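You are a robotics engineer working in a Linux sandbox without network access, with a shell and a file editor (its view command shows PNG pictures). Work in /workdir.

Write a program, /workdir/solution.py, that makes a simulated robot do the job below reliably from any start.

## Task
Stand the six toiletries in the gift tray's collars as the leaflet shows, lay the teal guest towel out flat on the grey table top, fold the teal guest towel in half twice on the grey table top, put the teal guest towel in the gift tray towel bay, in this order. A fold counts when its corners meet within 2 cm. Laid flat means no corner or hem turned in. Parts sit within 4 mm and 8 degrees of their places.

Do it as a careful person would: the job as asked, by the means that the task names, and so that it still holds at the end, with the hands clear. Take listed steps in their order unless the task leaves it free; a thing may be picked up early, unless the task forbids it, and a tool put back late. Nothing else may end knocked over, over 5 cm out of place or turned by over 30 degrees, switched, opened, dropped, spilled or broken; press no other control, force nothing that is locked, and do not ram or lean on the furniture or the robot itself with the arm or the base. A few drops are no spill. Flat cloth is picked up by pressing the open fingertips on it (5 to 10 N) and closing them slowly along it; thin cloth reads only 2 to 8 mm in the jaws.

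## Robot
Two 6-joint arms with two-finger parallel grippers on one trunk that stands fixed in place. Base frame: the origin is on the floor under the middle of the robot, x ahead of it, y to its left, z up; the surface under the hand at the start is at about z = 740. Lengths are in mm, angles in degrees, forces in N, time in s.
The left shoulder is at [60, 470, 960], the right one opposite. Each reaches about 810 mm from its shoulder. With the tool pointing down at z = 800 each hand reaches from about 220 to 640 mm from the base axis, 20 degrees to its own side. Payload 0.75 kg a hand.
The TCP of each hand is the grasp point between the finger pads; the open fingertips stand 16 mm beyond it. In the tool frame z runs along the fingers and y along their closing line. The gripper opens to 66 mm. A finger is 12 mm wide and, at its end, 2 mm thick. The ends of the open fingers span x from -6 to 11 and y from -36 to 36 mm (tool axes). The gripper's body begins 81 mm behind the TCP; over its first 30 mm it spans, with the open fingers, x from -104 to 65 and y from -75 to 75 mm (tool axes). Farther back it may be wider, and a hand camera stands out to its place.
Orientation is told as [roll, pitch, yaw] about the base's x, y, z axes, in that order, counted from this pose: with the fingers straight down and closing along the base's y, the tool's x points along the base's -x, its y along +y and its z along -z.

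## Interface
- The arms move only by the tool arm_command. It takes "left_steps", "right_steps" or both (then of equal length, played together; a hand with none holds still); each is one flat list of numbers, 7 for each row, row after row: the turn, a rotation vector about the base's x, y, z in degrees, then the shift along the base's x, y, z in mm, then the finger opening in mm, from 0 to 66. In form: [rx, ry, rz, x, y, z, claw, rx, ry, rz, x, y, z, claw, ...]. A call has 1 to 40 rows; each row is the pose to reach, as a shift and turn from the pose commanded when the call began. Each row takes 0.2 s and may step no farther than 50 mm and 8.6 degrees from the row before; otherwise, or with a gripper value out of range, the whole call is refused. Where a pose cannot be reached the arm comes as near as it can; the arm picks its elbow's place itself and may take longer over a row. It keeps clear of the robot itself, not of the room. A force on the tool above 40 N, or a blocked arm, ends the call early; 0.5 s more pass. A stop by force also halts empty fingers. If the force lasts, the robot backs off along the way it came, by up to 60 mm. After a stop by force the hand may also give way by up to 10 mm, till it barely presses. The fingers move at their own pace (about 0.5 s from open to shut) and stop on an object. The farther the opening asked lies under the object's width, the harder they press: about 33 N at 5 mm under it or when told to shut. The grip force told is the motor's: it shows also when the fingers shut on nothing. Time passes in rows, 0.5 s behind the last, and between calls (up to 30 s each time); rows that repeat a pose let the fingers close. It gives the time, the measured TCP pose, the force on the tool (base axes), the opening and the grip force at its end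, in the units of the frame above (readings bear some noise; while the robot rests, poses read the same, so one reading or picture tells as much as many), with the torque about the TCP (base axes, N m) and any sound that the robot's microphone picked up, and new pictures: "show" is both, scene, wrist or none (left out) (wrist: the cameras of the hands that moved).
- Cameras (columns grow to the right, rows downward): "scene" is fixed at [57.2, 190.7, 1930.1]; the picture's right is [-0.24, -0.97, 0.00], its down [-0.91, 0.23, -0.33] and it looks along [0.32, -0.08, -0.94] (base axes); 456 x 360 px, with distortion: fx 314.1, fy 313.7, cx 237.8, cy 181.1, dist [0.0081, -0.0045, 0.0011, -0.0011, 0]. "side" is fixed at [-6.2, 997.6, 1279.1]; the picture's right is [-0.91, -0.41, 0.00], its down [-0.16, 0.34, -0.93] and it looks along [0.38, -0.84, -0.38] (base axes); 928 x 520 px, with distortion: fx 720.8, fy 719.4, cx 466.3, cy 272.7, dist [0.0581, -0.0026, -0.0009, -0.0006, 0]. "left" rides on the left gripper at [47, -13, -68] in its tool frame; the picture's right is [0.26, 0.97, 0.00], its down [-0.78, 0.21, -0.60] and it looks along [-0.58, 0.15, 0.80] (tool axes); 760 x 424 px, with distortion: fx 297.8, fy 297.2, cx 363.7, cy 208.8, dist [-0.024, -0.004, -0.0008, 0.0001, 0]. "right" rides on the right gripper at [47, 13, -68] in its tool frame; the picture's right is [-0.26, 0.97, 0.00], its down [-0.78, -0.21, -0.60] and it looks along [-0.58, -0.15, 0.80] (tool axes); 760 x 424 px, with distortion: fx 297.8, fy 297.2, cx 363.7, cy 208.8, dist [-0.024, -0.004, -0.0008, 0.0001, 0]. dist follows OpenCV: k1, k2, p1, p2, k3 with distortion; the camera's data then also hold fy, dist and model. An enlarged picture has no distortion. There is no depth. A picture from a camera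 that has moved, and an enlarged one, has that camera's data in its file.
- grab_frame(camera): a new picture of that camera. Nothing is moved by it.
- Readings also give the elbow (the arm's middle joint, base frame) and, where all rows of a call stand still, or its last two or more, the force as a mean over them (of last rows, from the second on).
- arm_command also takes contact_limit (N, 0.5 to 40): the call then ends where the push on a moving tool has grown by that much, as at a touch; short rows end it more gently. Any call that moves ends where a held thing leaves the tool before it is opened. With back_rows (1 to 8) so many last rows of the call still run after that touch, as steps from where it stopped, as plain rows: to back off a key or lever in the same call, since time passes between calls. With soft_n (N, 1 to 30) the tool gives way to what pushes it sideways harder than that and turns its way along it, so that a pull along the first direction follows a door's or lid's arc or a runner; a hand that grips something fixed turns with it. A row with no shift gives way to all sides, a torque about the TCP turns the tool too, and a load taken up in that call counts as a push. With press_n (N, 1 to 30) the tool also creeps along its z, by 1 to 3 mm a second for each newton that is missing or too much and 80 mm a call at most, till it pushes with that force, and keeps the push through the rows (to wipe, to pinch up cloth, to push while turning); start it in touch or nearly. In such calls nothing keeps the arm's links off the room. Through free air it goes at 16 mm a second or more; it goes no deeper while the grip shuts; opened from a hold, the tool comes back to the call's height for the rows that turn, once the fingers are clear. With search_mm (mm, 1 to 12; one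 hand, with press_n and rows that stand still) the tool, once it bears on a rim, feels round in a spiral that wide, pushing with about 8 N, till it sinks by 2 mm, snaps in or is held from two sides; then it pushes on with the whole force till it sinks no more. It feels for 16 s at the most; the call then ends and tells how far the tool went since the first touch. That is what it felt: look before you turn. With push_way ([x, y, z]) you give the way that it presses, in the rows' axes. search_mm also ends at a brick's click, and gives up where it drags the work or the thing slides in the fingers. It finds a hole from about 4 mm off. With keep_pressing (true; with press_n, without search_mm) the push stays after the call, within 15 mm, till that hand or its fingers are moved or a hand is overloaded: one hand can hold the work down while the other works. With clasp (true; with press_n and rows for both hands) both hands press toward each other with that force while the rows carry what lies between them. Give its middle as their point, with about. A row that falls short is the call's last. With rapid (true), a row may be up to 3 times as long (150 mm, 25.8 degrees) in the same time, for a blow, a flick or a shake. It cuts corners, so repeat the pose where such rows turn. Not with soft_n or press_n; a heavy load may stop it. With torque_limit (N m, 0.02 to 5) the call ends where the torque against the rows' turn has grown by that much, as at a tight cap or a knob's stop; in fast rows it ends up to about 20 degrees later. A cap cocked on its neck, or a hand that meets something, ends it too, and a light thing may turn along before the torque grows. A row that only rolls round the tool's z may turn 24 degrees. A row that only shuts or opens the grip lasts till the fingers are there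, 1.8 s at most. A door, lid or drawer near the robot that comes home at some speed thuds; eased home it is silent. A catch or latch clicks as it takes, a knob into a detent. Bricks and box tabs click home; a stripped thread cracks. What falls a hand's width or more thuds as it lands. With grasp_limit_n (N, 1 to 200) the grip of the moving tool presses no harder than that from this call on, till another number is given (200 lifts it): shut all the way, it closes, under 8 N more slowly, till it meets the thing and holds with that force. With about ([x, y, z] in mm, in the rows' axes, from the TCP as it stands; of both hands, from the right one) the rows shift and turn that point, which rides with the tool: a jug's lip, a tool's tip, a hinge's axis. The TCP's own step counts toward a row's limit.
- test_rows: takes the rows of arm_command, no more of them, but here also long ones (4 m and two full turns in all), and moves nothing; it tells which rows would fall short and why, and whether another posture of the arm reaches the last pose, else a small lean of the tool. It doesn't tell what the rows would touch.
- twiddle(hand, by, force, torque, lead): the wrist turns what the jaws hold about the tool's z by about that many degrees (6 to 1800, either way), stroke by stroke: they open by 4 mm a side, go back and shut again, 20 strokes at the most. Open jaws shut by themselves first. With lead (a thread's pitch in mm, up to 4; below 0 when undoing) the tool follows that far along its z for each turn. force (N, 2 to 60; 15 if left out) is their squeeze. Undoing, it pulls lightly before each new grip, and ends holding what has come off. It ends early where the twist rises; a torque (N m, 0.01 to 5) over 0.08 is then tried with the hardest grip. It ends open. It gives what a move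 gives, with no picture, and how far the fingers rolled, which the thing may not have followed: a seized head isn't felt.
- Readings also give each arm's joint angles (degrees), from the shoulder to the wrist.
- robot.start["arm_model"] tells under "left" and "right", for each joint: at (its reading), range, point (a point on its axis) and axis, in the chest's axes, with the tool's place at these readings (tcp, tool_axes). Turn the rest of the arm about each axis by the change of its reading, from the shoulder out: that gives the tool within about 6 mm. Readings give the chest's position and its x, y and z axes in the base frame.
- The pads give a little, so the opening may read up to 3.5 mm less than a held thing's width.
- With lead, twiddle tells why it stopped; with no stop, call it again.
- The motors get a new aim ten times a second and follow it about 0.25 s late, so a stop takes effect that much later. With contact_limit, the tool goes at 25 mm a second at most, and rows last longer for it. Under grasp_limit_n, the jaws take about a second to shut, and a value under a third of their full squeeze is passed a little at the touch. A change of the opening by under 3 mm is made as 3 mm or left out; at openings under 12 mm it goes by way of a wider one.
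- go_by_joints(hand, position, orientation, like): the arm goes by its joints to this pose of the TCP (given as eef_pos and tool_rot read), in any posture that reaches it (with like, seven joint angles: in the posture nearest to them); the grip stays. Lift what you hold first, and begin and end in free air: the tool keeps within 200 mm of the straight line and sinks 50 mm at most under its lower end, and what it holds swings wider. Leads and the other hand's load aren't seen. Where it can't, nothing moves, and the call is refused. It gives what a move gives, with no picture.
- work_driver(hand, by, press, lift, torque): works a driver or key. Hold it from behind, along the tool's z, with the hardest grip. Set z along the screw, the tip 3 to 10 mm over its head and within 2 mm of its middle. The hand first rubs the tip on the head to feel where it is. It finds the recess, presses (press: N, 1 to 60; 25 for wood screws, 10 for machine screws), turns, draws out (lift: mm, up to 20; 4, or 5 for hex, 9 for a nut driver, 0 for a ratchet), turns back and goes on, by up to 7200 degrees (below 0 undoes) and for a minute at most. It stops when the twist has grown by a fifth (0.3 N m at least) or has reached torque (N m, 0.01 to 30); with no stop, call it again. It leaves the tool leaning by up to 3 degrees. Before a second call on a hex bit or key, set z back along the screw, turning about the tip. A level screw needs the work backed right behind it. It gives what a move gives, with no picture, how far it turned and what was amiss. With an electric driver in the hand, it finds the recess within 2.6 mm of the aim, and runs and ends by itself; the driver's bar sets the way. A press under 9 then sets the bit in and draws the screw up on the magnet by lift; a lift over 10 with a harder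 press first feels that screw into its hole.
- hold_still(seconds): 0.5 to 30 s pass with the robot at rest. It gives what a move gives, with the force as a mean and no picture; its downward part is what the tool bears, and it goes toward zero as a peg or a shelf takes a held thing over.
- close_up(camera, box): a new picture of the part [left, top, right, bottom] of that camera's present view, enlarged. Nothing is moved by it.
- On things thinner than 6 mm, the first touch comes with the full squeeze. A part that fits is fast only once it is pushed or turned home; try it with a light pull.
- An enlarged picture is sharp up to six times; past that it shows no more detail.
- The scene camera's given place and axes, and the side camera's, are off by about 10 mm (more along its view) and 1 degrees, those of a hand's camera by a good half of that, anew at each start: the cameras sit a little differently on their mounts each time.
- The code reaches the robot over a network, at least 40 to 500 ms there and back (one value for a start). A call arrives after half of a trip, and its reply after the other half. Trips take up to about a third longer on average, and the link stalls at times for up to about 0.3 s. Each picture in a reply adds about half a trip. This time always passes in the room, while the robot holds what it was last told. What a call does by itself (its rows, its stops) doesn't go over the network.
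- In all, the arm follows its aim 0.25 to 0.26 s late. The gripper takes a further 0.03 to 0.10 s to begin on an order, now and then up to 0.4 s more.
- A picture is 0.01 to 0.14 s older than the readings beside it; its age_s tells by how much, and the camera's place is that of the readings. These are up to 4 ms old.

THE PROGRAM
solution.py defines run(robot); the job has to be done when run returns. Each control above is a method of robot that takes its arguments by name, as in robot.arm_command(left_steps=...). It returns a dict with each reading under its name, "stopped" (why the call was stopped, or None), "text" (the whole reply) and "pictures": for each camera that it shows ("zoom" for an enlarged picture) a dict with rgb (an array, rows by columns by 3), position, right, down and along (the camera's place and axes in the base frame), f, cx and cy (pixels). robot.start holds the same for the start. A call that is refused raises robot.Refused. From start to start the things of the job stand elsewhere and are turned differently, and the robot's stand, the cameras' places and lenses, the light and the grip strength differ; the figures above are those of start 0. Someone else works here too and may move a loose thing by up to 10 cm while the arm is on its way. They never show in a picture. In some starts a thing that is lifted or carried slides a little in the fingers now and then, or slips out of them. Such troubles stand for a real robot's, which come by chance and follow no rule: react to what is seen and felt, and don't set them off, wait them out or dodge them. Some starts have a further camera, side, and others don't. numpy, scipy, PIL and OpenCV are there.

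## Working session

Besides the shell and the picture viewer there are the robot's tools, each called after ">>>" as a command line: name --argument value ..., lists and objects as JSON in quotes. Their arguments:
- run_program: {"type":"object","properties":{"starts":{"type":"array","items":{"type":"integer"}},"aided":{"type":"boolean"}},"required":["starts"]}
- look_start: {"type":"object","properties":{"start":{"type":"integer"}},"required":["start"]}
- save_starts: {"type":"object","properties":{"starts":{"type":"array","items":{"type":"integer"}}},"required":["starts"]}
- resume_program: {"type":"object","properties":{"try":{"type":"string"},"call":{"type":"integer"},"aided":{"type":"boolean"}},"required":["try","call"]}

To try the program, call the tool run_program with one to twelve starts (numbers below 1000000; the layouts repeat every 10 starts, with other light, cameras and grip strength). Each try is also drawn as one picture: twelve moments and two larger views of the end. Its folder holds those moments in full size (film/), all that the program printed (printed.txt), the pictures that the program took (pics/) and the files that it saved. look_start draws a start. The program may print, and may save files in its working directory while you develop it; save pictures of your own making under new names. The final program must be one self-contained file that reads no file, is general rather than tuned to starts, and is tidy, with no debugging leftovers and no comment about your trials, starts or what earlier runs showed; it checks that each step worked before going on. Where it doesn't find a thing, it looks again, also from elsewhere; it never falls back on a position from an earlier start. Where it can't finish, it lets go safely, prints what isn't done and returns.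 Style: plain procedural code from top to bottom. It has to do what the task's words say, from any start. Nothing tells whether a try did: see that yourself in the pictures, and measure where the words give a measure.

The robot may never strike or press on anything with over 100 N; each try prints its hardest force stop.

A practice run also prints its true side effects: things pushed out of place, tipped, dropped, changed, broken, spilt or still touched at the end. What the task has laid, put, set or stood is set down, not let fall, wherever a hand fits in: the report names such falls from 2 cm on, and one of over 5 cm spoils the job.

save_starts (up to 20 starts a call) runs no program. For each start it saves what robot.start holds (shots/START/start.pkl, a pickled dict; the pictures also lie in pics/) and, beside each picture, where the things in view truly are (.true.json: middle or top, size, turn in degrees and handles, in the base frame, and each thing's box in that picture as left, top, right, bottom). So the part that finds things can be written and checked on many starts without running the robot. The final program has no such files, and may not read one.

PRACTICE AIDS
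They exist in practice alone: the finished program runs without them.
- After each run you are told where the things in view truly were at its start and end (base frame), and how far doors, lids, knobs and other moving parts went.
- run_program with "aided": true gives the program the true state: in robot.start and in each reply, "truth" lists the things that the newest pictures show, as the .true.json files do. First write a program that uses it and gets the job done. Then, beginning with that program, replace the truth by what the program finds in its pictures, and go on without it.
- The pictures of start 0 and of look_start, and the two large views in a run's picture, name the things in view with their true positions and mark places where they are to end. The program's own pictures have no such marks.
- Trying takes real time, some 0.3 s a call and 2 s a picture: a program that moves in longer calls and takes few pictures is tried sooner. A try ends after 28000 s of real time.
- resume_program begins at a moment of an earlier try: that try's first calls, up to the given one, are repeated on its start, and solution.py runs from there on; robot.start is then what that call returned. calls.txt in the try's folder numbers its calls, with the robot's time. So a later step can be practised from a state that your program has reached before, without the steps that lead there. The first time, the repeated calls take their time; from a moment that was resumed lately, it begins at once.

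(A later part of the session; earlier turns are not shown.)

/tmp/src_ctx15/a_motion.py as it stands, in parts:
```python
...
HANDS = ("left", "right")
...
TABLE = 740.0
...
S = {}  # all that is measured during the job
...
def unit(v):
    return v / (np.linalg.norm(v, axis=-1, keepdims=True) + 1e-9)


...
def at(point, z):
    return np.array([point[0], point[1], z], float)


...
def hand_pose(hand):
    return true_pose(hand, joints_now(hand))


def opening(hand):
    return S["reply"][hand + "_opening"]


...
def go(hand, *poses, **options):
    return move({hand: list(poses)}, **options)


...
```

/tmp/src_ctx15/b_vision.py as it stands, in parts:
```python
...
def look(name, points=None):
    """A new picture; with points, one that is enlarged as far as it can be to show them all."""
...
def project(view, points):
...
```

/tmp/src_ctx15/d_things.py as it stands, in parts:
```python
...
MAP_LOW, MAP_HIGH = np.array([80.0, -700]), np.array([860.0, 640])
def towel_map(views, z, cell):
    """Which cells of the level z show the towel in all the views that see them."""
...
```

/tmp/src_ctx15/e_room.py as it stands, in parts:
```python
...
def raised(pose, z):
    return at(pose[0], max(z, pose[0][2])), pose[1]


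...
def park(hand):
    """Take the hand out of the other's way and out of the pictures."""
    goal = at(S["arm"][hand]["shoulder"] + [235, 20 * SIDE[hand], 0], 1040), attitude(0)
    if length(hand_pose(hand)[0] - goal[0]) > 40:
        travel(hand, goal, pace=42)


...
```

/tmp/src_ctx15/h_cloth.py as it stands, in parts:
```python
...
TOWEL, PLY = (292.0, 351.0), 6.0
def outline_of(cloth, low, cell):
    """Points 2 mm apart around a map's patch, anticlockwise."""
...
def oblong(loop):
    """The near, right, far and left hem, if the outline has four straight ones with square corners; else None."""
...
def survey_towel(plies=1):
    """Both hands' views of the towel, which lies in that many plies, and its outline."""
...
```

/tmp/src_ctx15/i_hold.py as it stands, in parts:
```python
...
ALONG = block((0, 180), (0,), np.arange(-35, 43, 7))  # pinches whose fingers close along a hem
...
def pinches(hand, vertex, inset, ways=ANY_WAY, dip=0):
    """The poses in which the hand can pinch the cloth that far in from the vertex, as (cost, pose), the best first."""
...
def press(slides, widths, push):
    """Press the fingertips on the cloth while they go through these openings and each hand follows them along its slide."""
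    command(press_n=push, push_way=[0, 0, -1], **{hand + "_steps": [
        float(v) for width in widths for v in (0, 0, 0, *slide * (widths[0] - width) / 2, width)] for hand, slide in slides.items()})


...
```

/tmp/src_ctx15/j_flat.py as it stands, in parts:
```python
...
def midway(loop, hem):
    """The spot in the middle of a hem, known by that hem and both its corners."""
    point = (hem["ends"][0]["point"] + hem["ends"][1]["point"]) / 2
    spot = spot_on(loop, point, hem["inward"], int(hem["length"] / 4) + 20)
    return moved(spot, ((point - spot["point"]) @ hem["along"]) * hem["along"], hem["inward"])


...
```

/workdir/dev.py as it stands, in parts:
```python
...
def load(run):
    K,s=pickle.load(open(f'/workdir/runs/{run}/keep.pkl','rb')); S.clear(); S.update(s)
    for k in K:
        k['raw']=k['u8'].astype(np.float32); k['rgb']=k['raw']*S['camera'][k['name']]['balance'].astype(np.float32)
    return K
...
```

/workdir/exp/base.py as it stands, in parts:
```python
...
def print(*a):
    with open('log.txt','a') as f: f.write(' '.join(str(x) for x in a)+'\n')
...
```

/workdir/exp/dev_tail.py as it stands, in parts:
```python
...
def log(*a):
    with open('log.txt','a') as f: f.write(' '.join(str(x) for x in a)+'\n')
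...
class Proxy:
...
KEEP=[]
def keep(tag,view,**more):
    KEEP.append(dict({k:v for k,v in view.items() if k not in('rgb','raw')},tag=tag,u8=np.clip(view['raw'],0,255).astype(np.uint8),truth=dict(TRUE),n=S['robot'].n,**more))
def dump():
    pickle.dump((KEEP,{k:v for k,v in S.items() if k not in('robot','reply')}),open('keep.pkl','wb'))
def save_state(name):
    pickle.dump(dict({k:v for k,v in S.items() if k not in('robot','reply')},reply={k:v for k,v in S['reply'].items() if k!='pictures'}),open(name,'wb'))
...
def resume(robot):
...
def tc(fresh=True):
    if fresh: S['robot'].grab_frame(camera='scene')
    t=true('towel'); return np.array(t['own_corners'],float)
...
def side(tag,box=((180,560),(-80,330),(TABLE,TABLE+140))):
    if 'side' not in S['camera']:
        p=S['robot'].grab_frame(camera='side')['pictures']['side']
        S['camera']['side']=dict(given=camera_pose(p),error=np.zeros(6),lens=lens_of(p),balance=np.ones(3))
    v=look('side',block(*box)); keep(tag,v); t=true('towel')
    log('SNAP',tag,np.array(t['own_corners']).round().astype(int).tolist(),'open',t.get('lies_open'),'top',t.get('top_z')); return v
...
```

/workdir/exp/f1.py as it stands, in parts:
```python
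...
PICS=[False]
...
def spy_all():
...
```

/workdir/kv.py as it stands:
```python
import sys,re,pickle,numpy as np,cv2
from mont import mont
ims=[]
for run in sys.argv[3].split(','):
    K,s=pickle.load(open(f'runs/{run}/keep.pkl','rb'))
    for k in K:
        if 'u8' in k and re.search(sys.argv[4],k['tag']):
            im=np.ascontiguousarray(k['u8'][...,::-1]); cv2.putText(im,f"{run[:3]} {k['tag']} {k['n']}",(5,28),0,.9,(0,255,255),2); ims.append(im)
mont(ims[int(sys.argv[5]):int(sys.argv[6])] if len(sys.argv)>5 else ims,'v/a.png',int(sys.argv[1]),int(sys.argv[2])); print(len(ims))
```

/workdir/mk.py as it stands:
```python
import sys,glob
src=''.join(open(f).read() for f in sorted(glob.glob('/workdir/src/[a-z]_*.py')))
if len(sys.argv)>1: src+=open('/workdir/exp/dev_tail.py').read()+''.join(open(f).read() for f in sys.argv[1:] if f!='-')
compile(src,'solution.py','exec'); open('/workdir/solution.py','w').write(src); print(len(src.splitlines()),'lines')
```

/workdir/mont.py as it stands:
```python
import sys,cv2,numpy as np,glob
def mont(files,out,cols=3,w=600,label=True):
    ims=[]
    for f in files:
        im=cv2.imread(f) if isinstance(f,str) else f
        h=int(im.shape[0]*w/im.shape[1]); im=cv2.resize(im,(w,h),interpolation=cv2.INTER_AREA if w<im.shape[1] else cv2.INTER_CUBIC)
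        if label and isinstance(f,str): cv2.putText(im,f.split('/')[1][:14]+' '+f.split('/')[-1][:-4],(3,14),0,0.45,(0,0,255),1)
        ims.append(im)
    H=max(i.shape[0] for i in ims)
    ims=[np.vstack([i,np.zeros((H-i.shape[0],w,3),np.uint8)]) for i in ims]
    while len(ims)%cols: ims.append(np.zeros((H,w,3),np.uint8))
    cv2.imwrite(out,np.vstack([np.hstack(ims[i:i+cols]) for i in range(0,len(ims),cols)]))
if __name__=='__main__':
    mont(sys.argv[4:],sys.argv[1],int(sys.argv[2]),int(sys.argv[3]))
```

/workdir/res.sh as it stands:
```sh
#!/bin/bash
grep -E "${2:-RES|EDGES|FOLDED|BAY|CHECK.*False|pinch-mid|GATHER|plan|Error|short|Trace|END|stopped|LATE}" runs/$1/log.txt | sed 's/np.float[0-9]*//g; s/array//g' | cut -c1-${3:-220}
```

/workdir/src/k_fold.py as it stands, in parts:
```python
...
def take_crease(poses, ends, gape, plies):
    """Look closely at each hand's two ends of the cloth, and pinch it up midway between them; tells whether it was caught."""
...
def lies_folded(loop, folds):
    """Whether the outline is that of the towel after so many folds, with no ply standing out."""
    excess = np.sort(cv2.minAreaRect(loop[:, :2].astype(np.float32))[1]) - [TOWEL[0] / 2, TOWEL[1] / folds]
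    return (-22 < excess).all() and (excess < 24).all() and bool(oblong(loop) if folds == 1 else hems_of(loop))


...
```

```bash
cd /workdir && cat src/b_vision.py
```

```text
# ---------------------------------------------------------------- pictures

FINGERTIPS = 3.8 * X  # the point between the visible ends of the fingers


def camera_pose(picture):
    u, _, v = np.linalg.svd(np.array([picture["right"], picture["down"], picture["along"]], float).T)
    return np.array(picture["position"], float), u @ v


def set_up_cameras(robot):
    S["camera"] = {}
    for name in ("scene",) + HANDS:
        picture = robot.start["pictures"][name]
        pose = camera_pose(picture)
        if name in HANDS:
            pose = chain(inverse(forward(name, joints_now(name))), pose)
        S["camera"][name] = dict(given=pose, error=np.zeros(6), lens=lens_of(picture), balance=np.ones(3),
                                 fingers=chain(inverse(pose), (FINGERTIPS, np.eye(3))))


def lens_of(picture):
    return dict(focus=np.array([picture["f"], picture.get("fy", picture["f"])]),
                middle=np.array([picture["cx"], picture["cy"]]),
                dist=np.array(picture.get("dist", np.zeros(5)), float),
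                size=np.array(picture["rgb"].shape[1::-1]))


def lens_pose(name, q):
    """Where a camera really is; q is what the joints of a hand's camera read."""
    camera = S["camera"][name]
    if name not in HANDS:
        return nudged(camera["given"], camera["error"])
    axes = turn(camera["error"][:3]) @ camera["given"][1]
    return chain(forward(name, q + S["arm"][name]["offsets"]), (FINGERTIPS - axes @ camera["fingers"][0], axes))


def view_of(name, picture):
    camera = S["camera"][name]
    q = joints(name, chain(camera_pose(picture), inverse(camera["given"]))) if name in HANDS else None
    rgb = cv2.GaussianBlur(picture["rgb"].astype(np.float32), (0, 0), 0.7)
    return dict(lens_of(picture), name=name, q=q, pose=lens_pose(name, q), raw=rgb,
                rgb=rgb * camera["balance"].astype(np.float32), opening=opening(name) if name in HANDS else None)


def look(name, points=None):
    """A new picture; with points, one that is enlarged as far as it can be to show them all."""
    if points is not None:
        lens = S["camera"][name]["lens"]
        pixels = project(dict(lens, pose=lens_pose(name, joints_now(name) if name in HANDS else None)), points)
        low, high = pixels.min(0), pixels.max(0)
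        half = lens["size"] / 2 * max(((high - low) / lens["size"]).max(), 1 / 6)
        if (half < 0.45 * lens["size"]).all():
            middle = np.clip((low + high) / 2, half, lens["size"] - half)
            box = [int(round(v)) for v in (*(middle - half), *(middle + half))]
            return view_of(name, S["robot"].close_up(camera=name, box=box)["pictures"]["zoom"])
    return view_of(name, S["robot"].grab_frame(camera=name)["pictures"][name])


def learn_balance(view):
    """Take the grey of the table for the camera's white."""
    pixels = view["raw"][::3, ::3].reshape(-1, 3)
    bright = pixels.max(1)
    grey = pixels[(bright > 70) & (bright < 245) & (np.ptp(pixels, axis=1) < 0.22 * bright)]
    if len(grey) > 500:
        S["camera"][view["name"]]["balance"] = np.median(grey.mean(1, keepdims=True) / grey, axis=0)
    view["rgb"] = view["raw"] * S["camera"][view["name"]]["balance"].astype(np.float32)


def project(view, points):
    local = (np.asarray(points, float) - view["pose"][0]) @ view["pose"][1]
    flat = local[..., :2] / np.maximum(local[..., 2:], 1.0)
    x, y = flat[..., 0], flat[..., 1]
    k1, k2, p1, p2, k3 = view["dist"]
    r2 = np.minimum(x * x + y * y, 3.0)
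    gain = 1 + r2 * (k1 + r2 * (k2 + r2 * k3))
    bent = np.stack([x * gain + 2 * p1 * x * y + p2 * (r2 + 2 * x * x),
                     y * gain + 2 * p2 * x * y + p1 * (r2 + 2 * y * y)], axis=-1)
    return view["middle"] + view["focus"] * bent


def on_level(view, pixels, z):
    """The points at height z that these pixels show."""
    (fx, fy), (cx, cy) = view["focus"], view["middle"]
    flat = cv2.undistortPoints(np.array(pixels, float).reshape(-1, 1, 2).copy(),
                               np.array([[fx, 0, cx], [0, fy, cy], [0, 0, 1]]), view["dist"])[:, 0]
    rays = np.c_[flat, np.ones(len(flat))] @ view["pose"][1].T
    points = view["pose"][0] + rays * (z - view["pose"][0][2]) / np.minimum(rays[:, 2:], -0.05)
    return points.reshape(np.shape(pixels)[:-1] + (3,))


def scale_at(view, points):
    """Pixels to the mm at these points."""
    return view["focus"][0] / np.maximum(20.0, (points - view["pose"][0]) @ view["pose"][1][:, 2])


def sample(image, pixels):
    """The image's values at rows of pixels; NaN outside it."""
    return cv2.remap(image, pixels.astype(np.float32), None, cv2.INTER_LINEAR,
                     borderMode=cv2.BORDER_CONSTANT, borderValue=(np.nan,) * 3)


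def tint(rgb, hue, narrow=1.5):
    """How strongly each pixel shows the hue: 0 for grey and for other hues, 0.5 for a full colour."""
    r, g, b = rgb[..., 0], rgb[..., 1], rgb[..., 2]
    total = r + g + b + 40
    u, v = (r - (g + b) / 2) / total, 0.866 * (g - b) / total
    cos, sin = np.cos(np.radians(hue)), np.sin(np.radians(hue))
    return np.maximum(u * cos + v * sin - narrow * np.abs(v * cos - u * sin), 0).astype(np.float32)


def brightness(rgb):
    return np.log(rgb.mean(-1) + 15).astype(np.float32)


def hull_mask(view, points):
    mask = np.zeros(view["size"][::-1], np.uint8)
    pixels = np.clip(project(view, points), -5000, 5000)
    cv2.fillConvexPoly(mask, cv2.convexHull(np.round(pixels * 8).astype(np.int32)), 1, shift=3)
    return mask.astype(bool)


def from_above(view, image, low, high, z, cell):
    """The image laid out over the level z from corner low to corner high; rows go along x, columns along y."""
    xs, ys = np.meshgrid(np.arange(low[0], high[0], cell), np.arange(low[1], high[1], cell), indexing="ij")
    return sample(image, project(view, np.dstack([xs, ys, np.full(xs.shape, z)])))


def grown(mask, pixels):
    size = 2 * int(round(pixels)) + 1
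    return cv2.dilate(mask.astype(np.uint8), cv2.getStructuringElement(cv2.MORPH_ELLIPSE, (size, size))) > 0


# ---------------------------------------------------------------- fitting a known shape to its edges

def find_edges(view, pose, edges, reach):
    """Look across each edge, up to reach mm either way, for the steepest drop of its image.
    edges is a list of (image, least drop, points, directions along, directions outward)."""
    found = []
    zoom = max(1.0, 0.5 * view["focus"][0] / S["camera"][view["name"]]["lens"]["focus"][0])
    for image, least, points, along, outward in edges:
        if len(points) == 0:
            continue
        world = placed(pose, points)
        pixels = project(view, world)
        tangent = unit(project(view, placed(pose, points + along)) - pixels)
        normal = tangent[:, ::-1] * [1, -1]
        normal *= np.sign(np.sum((project(view, placed(pose, points + outward)) - pixels) * normal, 1))[:, None]
        scale = scale_at(view, world)
        half = max(2.0 * zoom, reach * np.median(scale))
        offsets = np.arange(-half - 2 * zoom, half + 2.01 * zoom, 0.5 * zoom)
        profile = sample(image, pixels[:, None] + normal[:, None] * offsets[:, None])
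        drop = np.nan_to_num(profile[:, :-4] - profile[:, 4:])
        offsets = offsets[2:-2]
        best = (drop * (1 - 0.4 * (offsets / half)**2)).argmax(1)
        rows, inner = np.arange(len(best)), np.clip(best, 2, len(offsets) - 3)
        weights = np.maximum(drop[rows[:, None], inner[:, None] + np.arange(-2, 3)], 0)**2 + 1e-9
        offset = offsets[inner] + 0.5 * zoom * (weights @ np.arange(-2, 3)) / weights.sum(1)
        good = (drop[rows, best] > least) & (best == inner)
        seen = ~np.isnan(profile[:, len(offsets) // 2 + 2])
        found.append((points[good], (pixels + normal * offset[:, None])[good], (normal / scale[:, None])[good],
                      seen[seen]))
    return [np.concatenate(part) for part in zip(*found)]


def fit_edges(view, guess, outline, reaches, spread, within=0.8):
    """Fit a shape's pose to the picture. outline(pose) gives its edges, spread how far the guess
    may be off (three turns, three shifts). Returns the pose, the share of the visible outline that
    agrees with it, and how firmly the picture fixes each of the six."""
    step, share, firmness = np.zeros(6), 0.0, np.zeros((6, 6))
    for reach in reaches:
        pose = nudged(guess, step)
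        points, targets, normals, seen = find_edges(view, pose, outline(pose), reach)
        if len(points) < 10:
            return pose, 0.0, np.zeros((6, 6))
        noise = max(0.4, reach / 3)

        def misfit(s):
            return np.sum((project(view, placed(nudged(guess, s), points)) - targets) * normals, 1) / noise

        for _ in range(6):
            errors = misfit(step)
            slopes = np.stack([(misfit(step + 0.01 * e) - errors) / 0.01 for e in np.eye(6)], 1)
            weights = 1 / (1 + errors**2)**2
            firmness = slopes.T @ (slopes * weights[:, None])
            prior = np.diag(1 / np.square(spread))
            step = step - np.linalg.solve(firmness + prior, slopes.T @ (weights * errors) + prior @ step)
        share = np.sum(np.abs(misfit(step)) * noise < within) / max(len(seen), 30)
    return nudged(guess, step), share, firmness


def line_edges(a, b, outward, spacing=6.0):
    a, b = np.array(a, float), np.array(b, float)
    count = max(2, int(length(b - a) / spacing))
    points = a + (b - a) * ((np.arange(count) + 0.5) / count)[:, None]
    return points, np.tile(unit(b - a), (count, 1)), np.tile(outward, (count, 1)).astype(float)


def joined(edge_lists):
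    return [np.concatenate(part) for part in zip(*edge_lists)]


def ring(radius, z, count=48):
    angles = np.arange(count) * 2 * np.pi / count
    return np.c_[radius * np.cos(angles), radius * np.sin(angles), np.full(count, z)]


def block(xs, ys, zs):
    return np.array([[x, y, z] for x in xs for y in ys for z in zs], float)


def silhouette(view, pose, corners, spacing=2.0):
    """Edges around a convex shape, as the camera sees it."""
    order = cv2.convexHull(project(view, placed(pose, corners)).astype(np.float32), returnPoints=False)[:, 0]
    loop = corners[np.r_[order, order[0]]]
    way = np.r_[0, np.cumsum(np.linalg.norm(np.diff(loop, axis=0), axis=1))]
    marks = np.arange(spacing / 2, way[-1], spacing)
    index = np.searchsorted(way, marks) - 1
    along = unit(loop[index + 1] - loop[index])
    points = loop[index] + along * (marks - way[index])[:, None]
    return points, along, unit(points - corners.mean(0))


# ---------------------------------------------------------------- the fingers

FINGER_END = np.array([[11.3, 7, -25], [5.1, 0.5, 0], [5.1, 0, 0], [-5.1, 0, 0], [-9.6, 0, -25]])


def finger_edges(width):
    lines = []
    for side in (-1, 1):
        corners = (FINGER_END + Y * width / 2) * [1, side, 1]
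        inside = np.array([0, side * (width / 2 + 3), -14])
        for a, b in ((0, 1), (2, 3), (3, 4)):
            lines.append(line_edges(corners[a], corners[b], unit((corners[a] + corners[b]) / 2 - inside), 1.0))
    return joined(lines)


def find_fingers(hand, views):
    """Where the open fingertips are, seen from the hand's camera, and how well the pictures bear it out."""
    light = np.max([brightness(v["rgb"]) - np.percentile(brightness(v["rgb"]), 75) for v in views], axis=0)
    view = dict(views[0], pose=(np.zeros(3), np.eye(3)))
    guess = inverse(S["camera"][hand]["given"])
    points, _, outward = edges = finger_edges(opening(hand))
    steps = np.arange(-18, 19, 1.5)
    shifts = block(steps, steps, steps[::2])[:, None]
    soft = cv2.GaussianBlur(np.clip(light, -1.2, -0.3), (0, 0), 2)
    contrast = sum(sign * sample(soft, project(view, placed(guess, shifts + (points + sign * 2.5 * outward)[::4])))
                   for sign in (-1, 1))
    guess = placed(guess, shifts[np.nan_to_num(contrast).sum(1).argmax(), 0]), guess[1]
    dark = -np.minimum(light, -0.2).astype(np.float32)
    pose, share, _ = fit_edges(view, guess, lambda _: [(dark, 0.15, *edges)], (4, 2, 1, 1), [0.2] * 3 + [10] * 3)
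    return pose, share


def behind_fingers(view):
    """The pixels of a view that the camera's own fingers hide."""
    mask = np.zeros(view["size"][::-1], bool)
    if view["name"] in HANDS:
        end = np.r_[FINGER_END[1:4], FINGER_END[[1, 3]] + 2.8 * (FINGER_END[[0, 4]] - FINGER_END[[1, 3]])]
        end = np.r_[np.r_[end, end[3:] * [1, 0, 1]] + Y * view["opening"] / 2, end[3:] + 27 * Y]
        for side in (-1, 1):
            corners = (end * [1, side, 1])[:, None] + block((-1, 1), (-0.7, 1.5) if side > 0 else (-1.5, 0.7), (1,))
            mask |= hull_mask(view, placed(chain(view["pose"], S["camera"][view["name"]]["fingers"]),
                                           corners.reshape(-1, 3)))
    return mask
```

```bash
cd /workdir && cat > t62.py <<'E'
exec(open('dev.py').read())
ims=[]
for run in sys.argv[2:]:
    K,s=pickle.load(open(f'runs/{run}/keep.pkl','rb')); S.clear(); S.update(s)
    for k in [k for k in K if k['tag']==sys.argv[1]][:1]:
        for v in k['views']:
            v['raw']=v['u8'].astype(np.float32); v['rgb']=v['raw']*S['camera'][v['name']]['balance'].astype(np.float32)
            px=project(v,k['loop']); lo=np.maximum(px.min(0)-25,0).astype(int); hi=(px.max(0)+25).astype(int)
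            im=np.clip(v['rgb'][lo[1]:hi[1],lo[0]:hi[0],::-1]*1.3,0,255).astype(np.uint8); im=cv2.resize(im,(600,450),interpolation=cv2.INTER_CUBIC)
            cv2.putText(im,run[4:]+v['name'],(5,25),0,.8,(0,255,255),2); ims.append(im)
mont(ims,'v/a.png',4,500)
E
python3 t62.py F2 073_start14 073_start32 073_start35 073_start33 073_start34 073_start39
```

```text
(no output)
```

View /workdir/v/a.png

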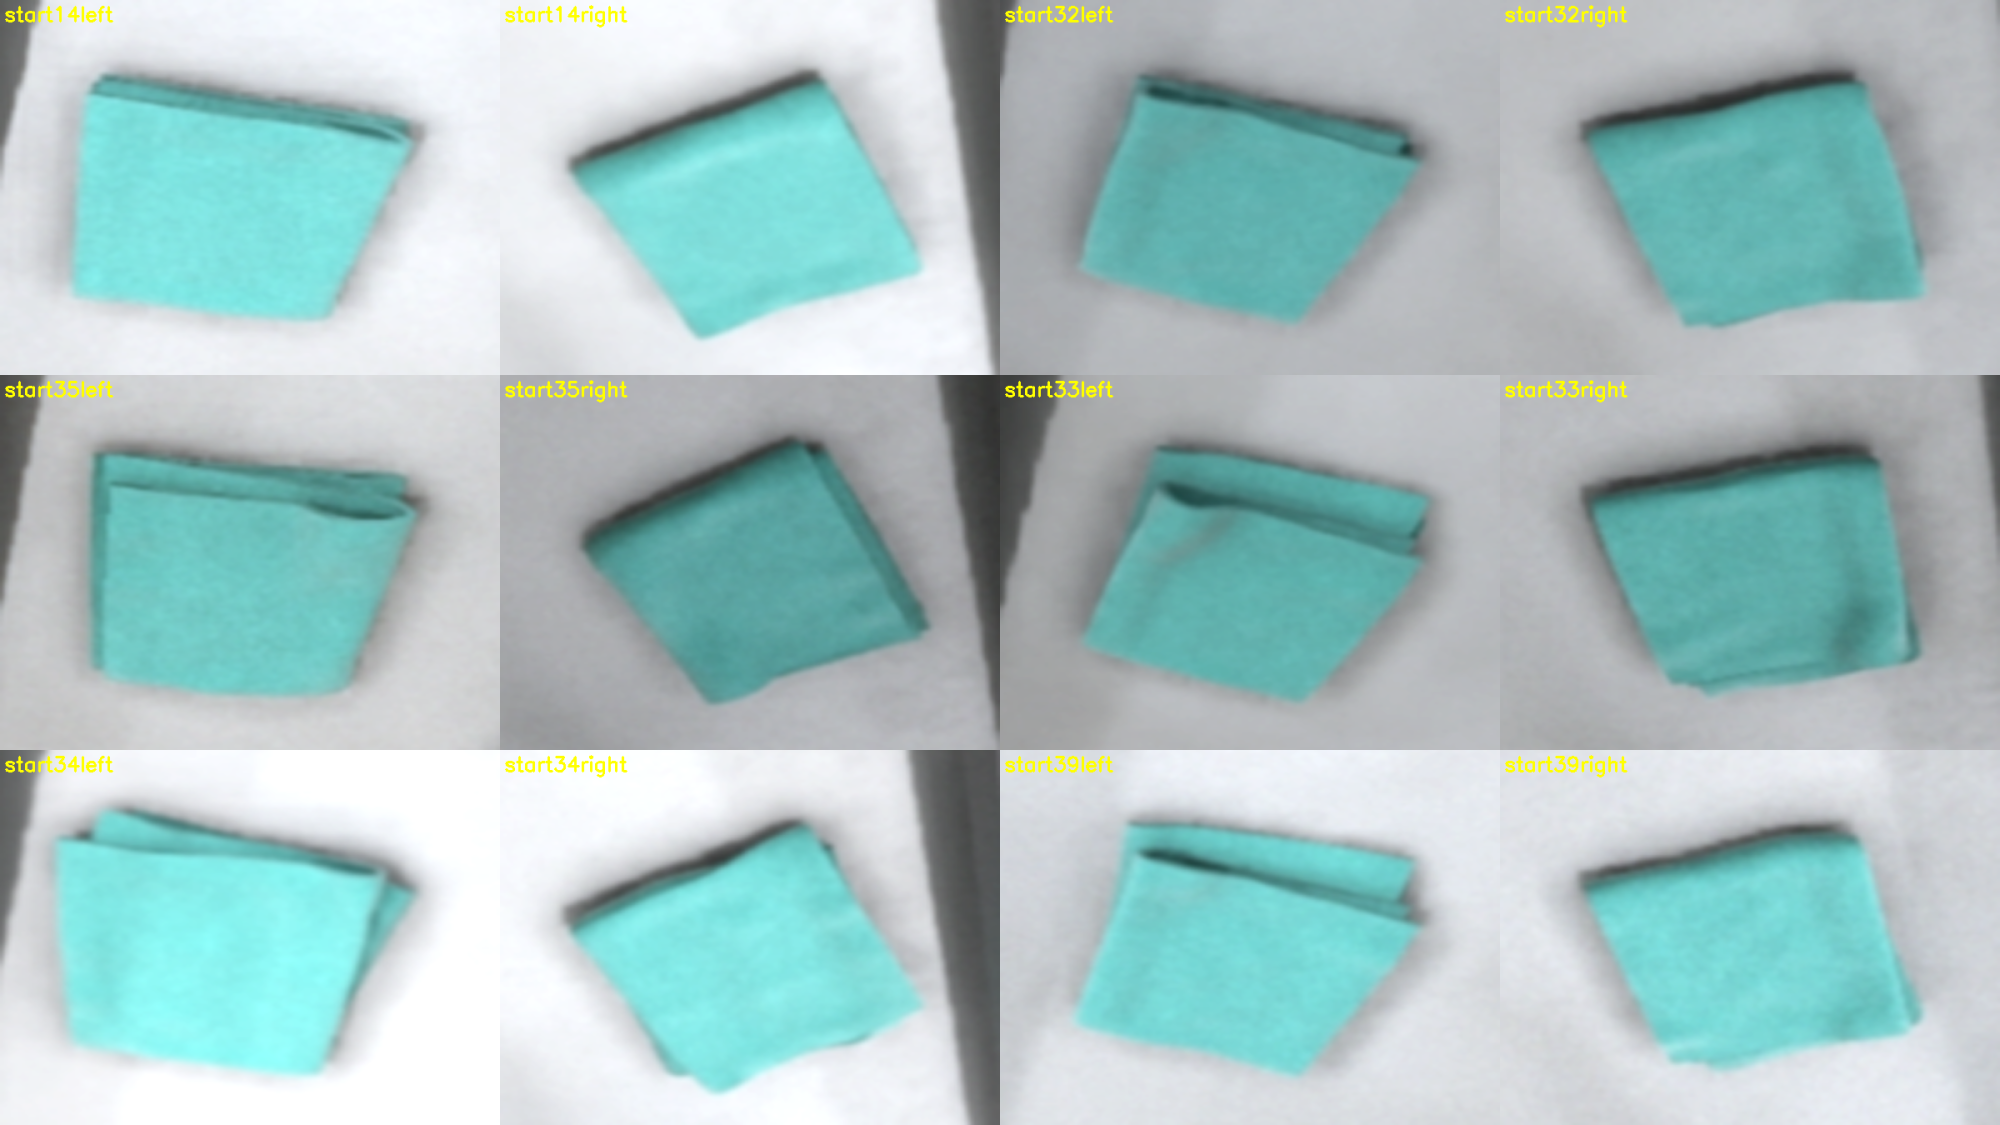

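```bash
cd /workdir; for d in runs/05[3-9]* runs/06* runs/07[0-2]*; do echo "== $d $(grep -h -o 'dict(left=ends), [0-9.]*, 2' $d/solution.py | head -1)"; grep -E "GATHER take_crease|RES1|RES2|REShang|pinch-mid" $d/log.txt | sed 's/np.float[0-9]*//g; s/array//g' | cut -c1-170 | head -12; done
```

```text
== runs/053_start11 
RES1 {'single': 1} [5.2, 3.8] [10.  3.] [15.  2.]
RES2 {'single': 1} [7.9] 27.0 [25. -7.] [24. -2.] [21. 17.]
== runs/054_start11 
RES1 {'single': 1, 'd1': -6, 'lean2': 60} [5.0, 5.1] [38. 11.] [21. 16.]
RES2 {'single': 1, 'd1': -6, 'lean2': 60} [8.5] 58.0 [ 4. -6.] [20. 50.] [13. 44.]
== runs/055_start11 
RES1 {'single': 1, 'd1': -10, 'lean2': 60, 'sx': -20} [5.0, 5.0] [38. 10.] [22. 15.]
RES2 {'single': 1, 'd1': -10, 'lean2': 60, 'sx': -20} [8.5] 32.0 [  6. -11.] [ 26. -18.] [25.  8.]
== runs/056_start11 
RES1 {'single': 1, 'd1': -3, 'lean2': 60, 'gape2': 46.0, 'drag1': 10} [5.2, 4.2] [16.  8.] [ 2. 10.]
RES2 {'single': 1, 'd1': -3, 'lean2': 60, 'gape2': 46.0, 'drag1': 10} [7.0] 45.0 [ 26. -15.] [36.  1.] [27. 30.]
== runs/057_start11 
RES1 {'single': 1, 'd1': 4} [2.4, 4.0] [42. 11.] [ 7. 12.]
== runs/058_start11 
RES1 {'pleat': 1} [5.4, 4.6] [ 23. -26.] [ 71. -24.]
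== runs/059_start11 
RES1 {'lean1': 45, 'tilts': (10, 25), 'crease': 385, 'lane': 75} [5.2, 5.4] [5. 4.] [9. 3.]
== runs/060_start11 dict(left=ends), 60.0, 2
RES1 bottom-top [8. 3.] [7. 4.]
RES2 20.0 [[-6, -7], [-2, -7], [6, 2], [2, 11]]
== runs/061_start11 dict(left=ends), 60.0, 2
RES1 bottom-top [30. 14.] [3. 4.]
RES2 38.8 [[-1, -6], [-22, -7], [15, 5], [8, 9]]
== runs/062_start11 dict(left=ends), 60.0, 2
RES1 bottom-top [1. 2.] [-1.  3.]
RES2 44.6 [[-19, -6], [-19, -8], [24, 4], [13, 9]]
== runs/063_start11 dict(left=ends), 60.0, 2
== runs/064_start11 dict(left=ends), 60.0, 2
== runs/065_start11 dict(left=ends), 60.0, 2
== runs/066_start11 dict(left=ends), 60.0, 2
== runs/067_start11 dict(left=ends), 60.0, 2
== runs/068_start11 dict(left=ends), 60.0, 2
== runs/069_start11 dict(left=ends), 60.0, 2
== runs/070_start11 dict(left=ends), 60.0, 2
RES1 far-near [2. 3.] [4. 6.] z [743. 743. 749. 749.]
REShang spread 39.1 up [[0, -2, 36], [-1, -8, 36], [2, 24, 40], [0, -15, 56]] [0, 1, 3, 2] [('l', [376.0, 793.0, 946.0], 8.7)]
RES2 spread 19.4 up [[2, -13, 3], [-6, 4, 5], [-2, 6, 10], [8, 3, 17]] [2, 1, 0, 3] []
== runs/071_start11 dict(left=ends), 60.0, 2
RES1 far-near [1. 2.] [-1.  3.] z [743. 743. 750. 749.]
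   GATHER take_crease 10 True [('l', 8.8)]
   pinch-mid [('l', ([-78.5,  -1.7]))]
REShang spread 70.0 ABCD [[0, -32, 51], [0, -15, 42], [-1, 8, 43], [2, 38, 57]] [446.0, 802.0] [('l', [376.0, 793.0, 946.0], 8.5)]
RES2 spread 17.7 ABCD [[2, -8, 3], [-2, 6, 8], [-6, 8, 14], [6, -6, 20]] [460.0, 226.0] []
== runs/072_start11 dict(left=ends), 60.0, 2
RES1 far-near [1. 2.] [-1.  3.] z [743. 743. 750. 749.]
   GATHER take_crease 10 True [('l', 8.8)]
   pinch-mid [('l', ([-68.2,   3.1]))]
REShang spread 66.4 ABCD [[3, -29, 62], [9, -12, 55], [-8, 5, 51], [-4, 37, 62]] [456.0, 804.0] [('l', [386.0, 794.0, 945.0], 8.8)]
REShang spread 69.0 ABCD [[-1, -31, 63], [7, -14, 56], [-7, 6, 51], [0, 38, 61]] [457.0, 794.0] [('l', [386.0, 794.0, 945.0], 8.8)]
REShang spread 20.8 ABCD [[4, -6, 3], [6, 0, 9], [-13, 6, 13], [4, -1, 19]] [448.0, 144.0] [('l', [390.0, -2.0, 755.0], 7.9)]
REShang spread 21.1 ABCD [[-6, -4, 3], [1, -6, 9], [5, 14, 13], [0, -3, 19]] [413.0, 57.0] [('l', [262.0, 105.0, 756.0], 7.6)]
RES2 spread 21.6 ABCD [[-5, 7, 3], [-6, -1, 9], [13, -5, 13], [-3, -1, 19]] [337.0, 63.0] []
```

```bash
cd /workdir && cp -r src /tmp/src_ctx16 && cat > exp/u1.py <<'E'
def asym(tag):
    C=tc()[S['order']][S['ABCD']]; p=hand_pose('left')[0]; d=np.abs(C[:,1]-p[1])
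    log('ASYM',tag,'outer %.0f inner %.0f'%(d[0]-d[3],d[1]-d[2]),(C-at(p,TABLE)).round().astype(int).tolist(),p,opening('left'))
def both(tag):
    keep(tag,look('left'))
    p=hand_pose('left')[0]; side(tag+'s',((p[0]-90,p[0]+90),(p[1]-190,p[1]+190),(TABLE,p[2]+20)))
def run(robot):
    robot=Proxy(robot); resume(robot); spy_all(); PICS[0]=True
    S.update({'towel steps':2,'near edge':228.,'left edge':748.,'open side':X})
    try:
        views=[look(h) for h in HANDS]; loop=outline_of(towel_map(views,TABLE+PLY,2.0),MAP_LOW,2.0); KEEP.append({})
        lies_folded(loop,1)
        for trial,(gape,off) in enumerate([(60.,0),(60.,5),(46.,0)]):
            if trial: loop=survey_towel(2)[1]; lies_folded(loop,1)
            hems=oblong(loop)
            ends, sides = [midway(loop, hem) for hem in hems[1::2]], [midway(loop, hem) for hem in hems[::2]]
            along, middle = unit(ends[1]["point"] - ends[0]["point"]), (sides[0]["point"] + sides[1]["point"]) / 2
            middle += along * (((ends[0]["point"] + ends[1]["point"]) / 2 - middle) @ along + off) + 12*X
            park("right")
            options = pinches("left", dict(point=middle, inward=np.cross(along, Z)), 0, ALONG)
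            if not take_crease(dict(left=options[0][1]),dict(left=ends),gape,2): continue
            asym('closed'); both('closed'); p=hand_pose('left')
            go('left',raised(p,p[0][2]+30),pace=12); asym('30')
            go('left',raised(p,p[0][2]+55),pace=12); asym('55'); both('55')
            go('left',p,pace=12); asym('back'); both('back')
            press(dict(left=0*X),[0,*np.linspace(18,66,7)],10); S['arm']['left']['claw']=66.
            go('left',raised(p,p[0][2]+55),pace=12); asym('off'); both('off')
    except Exception: log(traceback.format_exc()); print('failed')
    log('END',robot.n); dump(); save_state('state.pkl')
E
python3 mk.py exp/f1.py exp/u1.py
```

```text
2697 lines
```

>>> resume_program --try "062_start11" --call 464 --aided true

```text
start 11: the program ran to its end; ended at 887 s after 102 calls; force stops 1, the hardest at 40 N; side effects: none; picture: runs/074_start11/film.png
truly, at the start (base frame, mm): small shower gel bottle middle [383.0, 390.0, 783.0], turned 75.0 degrees; small bath foam bottle middle [301.0, 250.0, 783.0], turned -65.0 degrees; rose soap carton middle [551.0, 297.0, 775.0], turned 161.0 degrees; body butter jar middle [328.0, 551.0, 760.0], turned -42.0 degrees; lip balm stick middle [395.0, 243.0, 773.0], turned -49.0 degrees; bath oil vial middle [421.0, 338.0, 772.0], turned -77.0 degrees; teal guest towel middle [494.0, 59.0, 763.0], its own corners [[453.0, 135.0, 743.0], [442.0, 30.0, 743.0], [499.0, -85.0, 743.0], [501.0, 133.0, 751.0]], 22% lying open; grey table top top [578.0, 50.0, 740.0], turned 90.0 degrees; gift tray towel bay top [378.0, -260.0, 746.0], turned 90.0 degrees; gift tray middle [413.0, -260.0, 755.0], turned -90.0 degrees; gift set leaflet middle [715.0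, -3.0, 873.0], turned -100.0 degrees
truly, at the end (base frame, mm): small shower gel bottle middle [515.0, -148.0, 789.0], turned 121.0 degrees; small bath foam bottle middle [515.0, -188.0, 789.0], turned 10.0 degrees; rose soap carton middle [516.0, -242.0, 781.0], turned 90.0 degrees; body butter jar middle [515.0, -301.0, 766.0], turned -133.0 degrees; lip balm stick middle [516.0, -344.0, 779.0], turned -47.0 degrees; bath oil vial middle [515.0, -375.0, 778.0], turned -62.0 degrees; teal guest towel middle [499.0, 135.0, 750.0], its own corners [[572.0, 279.0, 749.0], [572.0, 274.0, 743.0], [568.0, -23.0, 743.0], [566.0, -13.0, 750.0]], 43% lying open; grey table top top [578.0, 50.0, 740.0], turned 90.0 degrees; gift tray towel bay top [378.0, -260.0, 746.0], turned 90.0 degrees; gift set leaflet middle [715.0, -3.0, 873.0], turned -100.0 degrees; gift tray middle [413.0, -260.0, 755.0], turned -90.0 degrees
```

```bash
cd /workdir; grep -E "ASYM|RES1|FOLDED|GATHER|sight|Error|Trace|N\b.*stop" runs/074_start11/log.txt | sed 's/np.float[0-9]*//g; s/array//g' | cut -c1-200; python3 kv.py 4 500 074_start11 '^(closed|55|back|off)s$'
```

```text
FOLDED 1 True [ 6.  10.6] 1.03 True
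RES1 far-near [1. 2.] [-1.  3.] z [743. 743. 750. 749.]
#469 grab_frame left look<look_<sight_vertex<sight_vertex_<take_crease
   sight left [464.8 -42.  740. ] -> [452.7 -41.1 740. ] true [542. -40. 750.]
#471 grab_frame left look<look_<sight_vertex<sight_vertex_<take_crease
   sight left [471. 318. 740.] -> [467.  317.8 740. ] true [546. 315. 743.]
   GATHER take_crease 10 True [('l', 8.2)]
ASYM closed outer -4 inner 2 [[74, -149, 9], [75, -152, 3], [73, 150, 3], [74, 153, 9]] [477.7 135.2 744.5] 8.2
ASYM 30 outer -3 inner 2 [[80, -143, 9], [81, -146, 3], [76, 145, 3], [77, 147, 9]] [475.6 136.5 767.2] 8.2
ASYM 55 outer -3 inner 2 [[85, -125, 9], [86, -128, 3], [80, 126, 3], [80, 128, 9]] [477.4 135.  799.1] 8.2
ASYM back outer -2 inner 2 [[82, -127, 9], [83, -129, 3], [77, 128, 3], [77, 130, 9]] [480.1 133.4 755.9] 8.1
ASYM off outer 16 inner 22 [[90, -152, 9], [91, -155, 3], [88, 133, 3], [89, 136, 9]] [475.4 140.9 785.1] 66.0
FOLDED 1 False [ 10.7 -32.9] 0.86 True
RES1 far-near [1. 3.] [-1.  3.] z [743. 743. 749. 749.]
#504 grab_frame left look<look_<sight_vertex<sight_vertex_<take_crease
   sight left [488.5 -18.  740. ] -> [491.8 -19.5 740. ] true [565. -11. 749.]
#506 grab_frame left look<look_<sight_vertex<sight_vertex_<take_crease
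   sight left [487.1 286.1 740. ] -> [482.1 286.2 740. ] true [563. 274. 743.]
   GATHER take_crease 10 True [('l', 11.4)]
ASYM closed outer 29 inner 36 [[64, -149, 10], [66, -154, 3], [68, 119, 3], [68, 121, 9]] [504.4 139.4 746.1] 11.4
ASYM 30 outer 29 inner 37 [[74, -142, 10], [75, -147, 3], [73, 110, 3], [74, 113, 9]] [498.8 143.9 756.8] 7.9
ASYM 55 outer 25 inner 33 [[73, -130, 10], [75, -135, 3], [75, 101, 3], [76, 104, 9]] [501.9 139.6 796.1] 7.9
ASYM back outer 22 inner 31 [[70, -131, 10], [72, -136, 3], [72, 104, 3], [73, 108, 9]] [505.5 139.7 755.9] 7.9
ASYM off outer 24 inner 33 [[73, -155, 10], [74, -160, 3], [73, 127, 3], [73, 131, 9]] [500.3 142.2 784.3] 65.5
FOLDED 1 False [ 14.7 -31.6] 0.87 True
RES1 far-near [0. 4.] [-1.  5.] z [743. 743. 750. 749.]
#538 t=862 real=497 move<travel<take_crease l n=15 [491.1  54.3 795. ] F=[-3.4  3.9  2.7] o=45.4 g=0.0  stopped in row 15 (left hand): the force on the tool passed its limit at 40 N (the readings are 
#539 grab_frame left look<look_<sight_vertex<sight_vertex_<take_crease
   sight left [497.1 -20.  740. ] -> [499.9 -14.1 740. ] true [573. -13. 750.]
#541 grab_frame left look<look_<sight_vertex<sight_vertex_<take_crease
   sight left [497.7 283.4 740. ] -> [493.1 283.6 740. ] true [573. 273. 749.]
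   GATHER take_crease 10 True [('l', 8.2)]
ASYM closed outer 18 inner 32 [[62, -145, 10], [64, -154, 3], [69, 123, 3], [70, 128, 9]] [507.5 136.3 746. ] 8.2
ASYM 30 outer 21 inner 34 [[65, -143, 10], [68, -152, 3], [75, 118, 3], [76, 122, 9]] [501.1 140.9 753.9] 7.8
ASYM 55 outer -1 inner 14 [[60, -129, 10], [62, -139, 3], [68, 124, 3], [69, 129, 9]] [507.  136.5 798. ] 7.8
ASYM back outer 1 inner 15 [[58, -131, 10], [61, -140, 3], [67, 125, 3], [68, 130, 9]] [507.7 135.8 756.2] 7.8
ASYM off outer 10 inner 25 [[61, -151, 10], [63, -161, 3], [67, 136, 3], [67, 141, 9]] [504.9 137.8 783.7] 66.0
12
```

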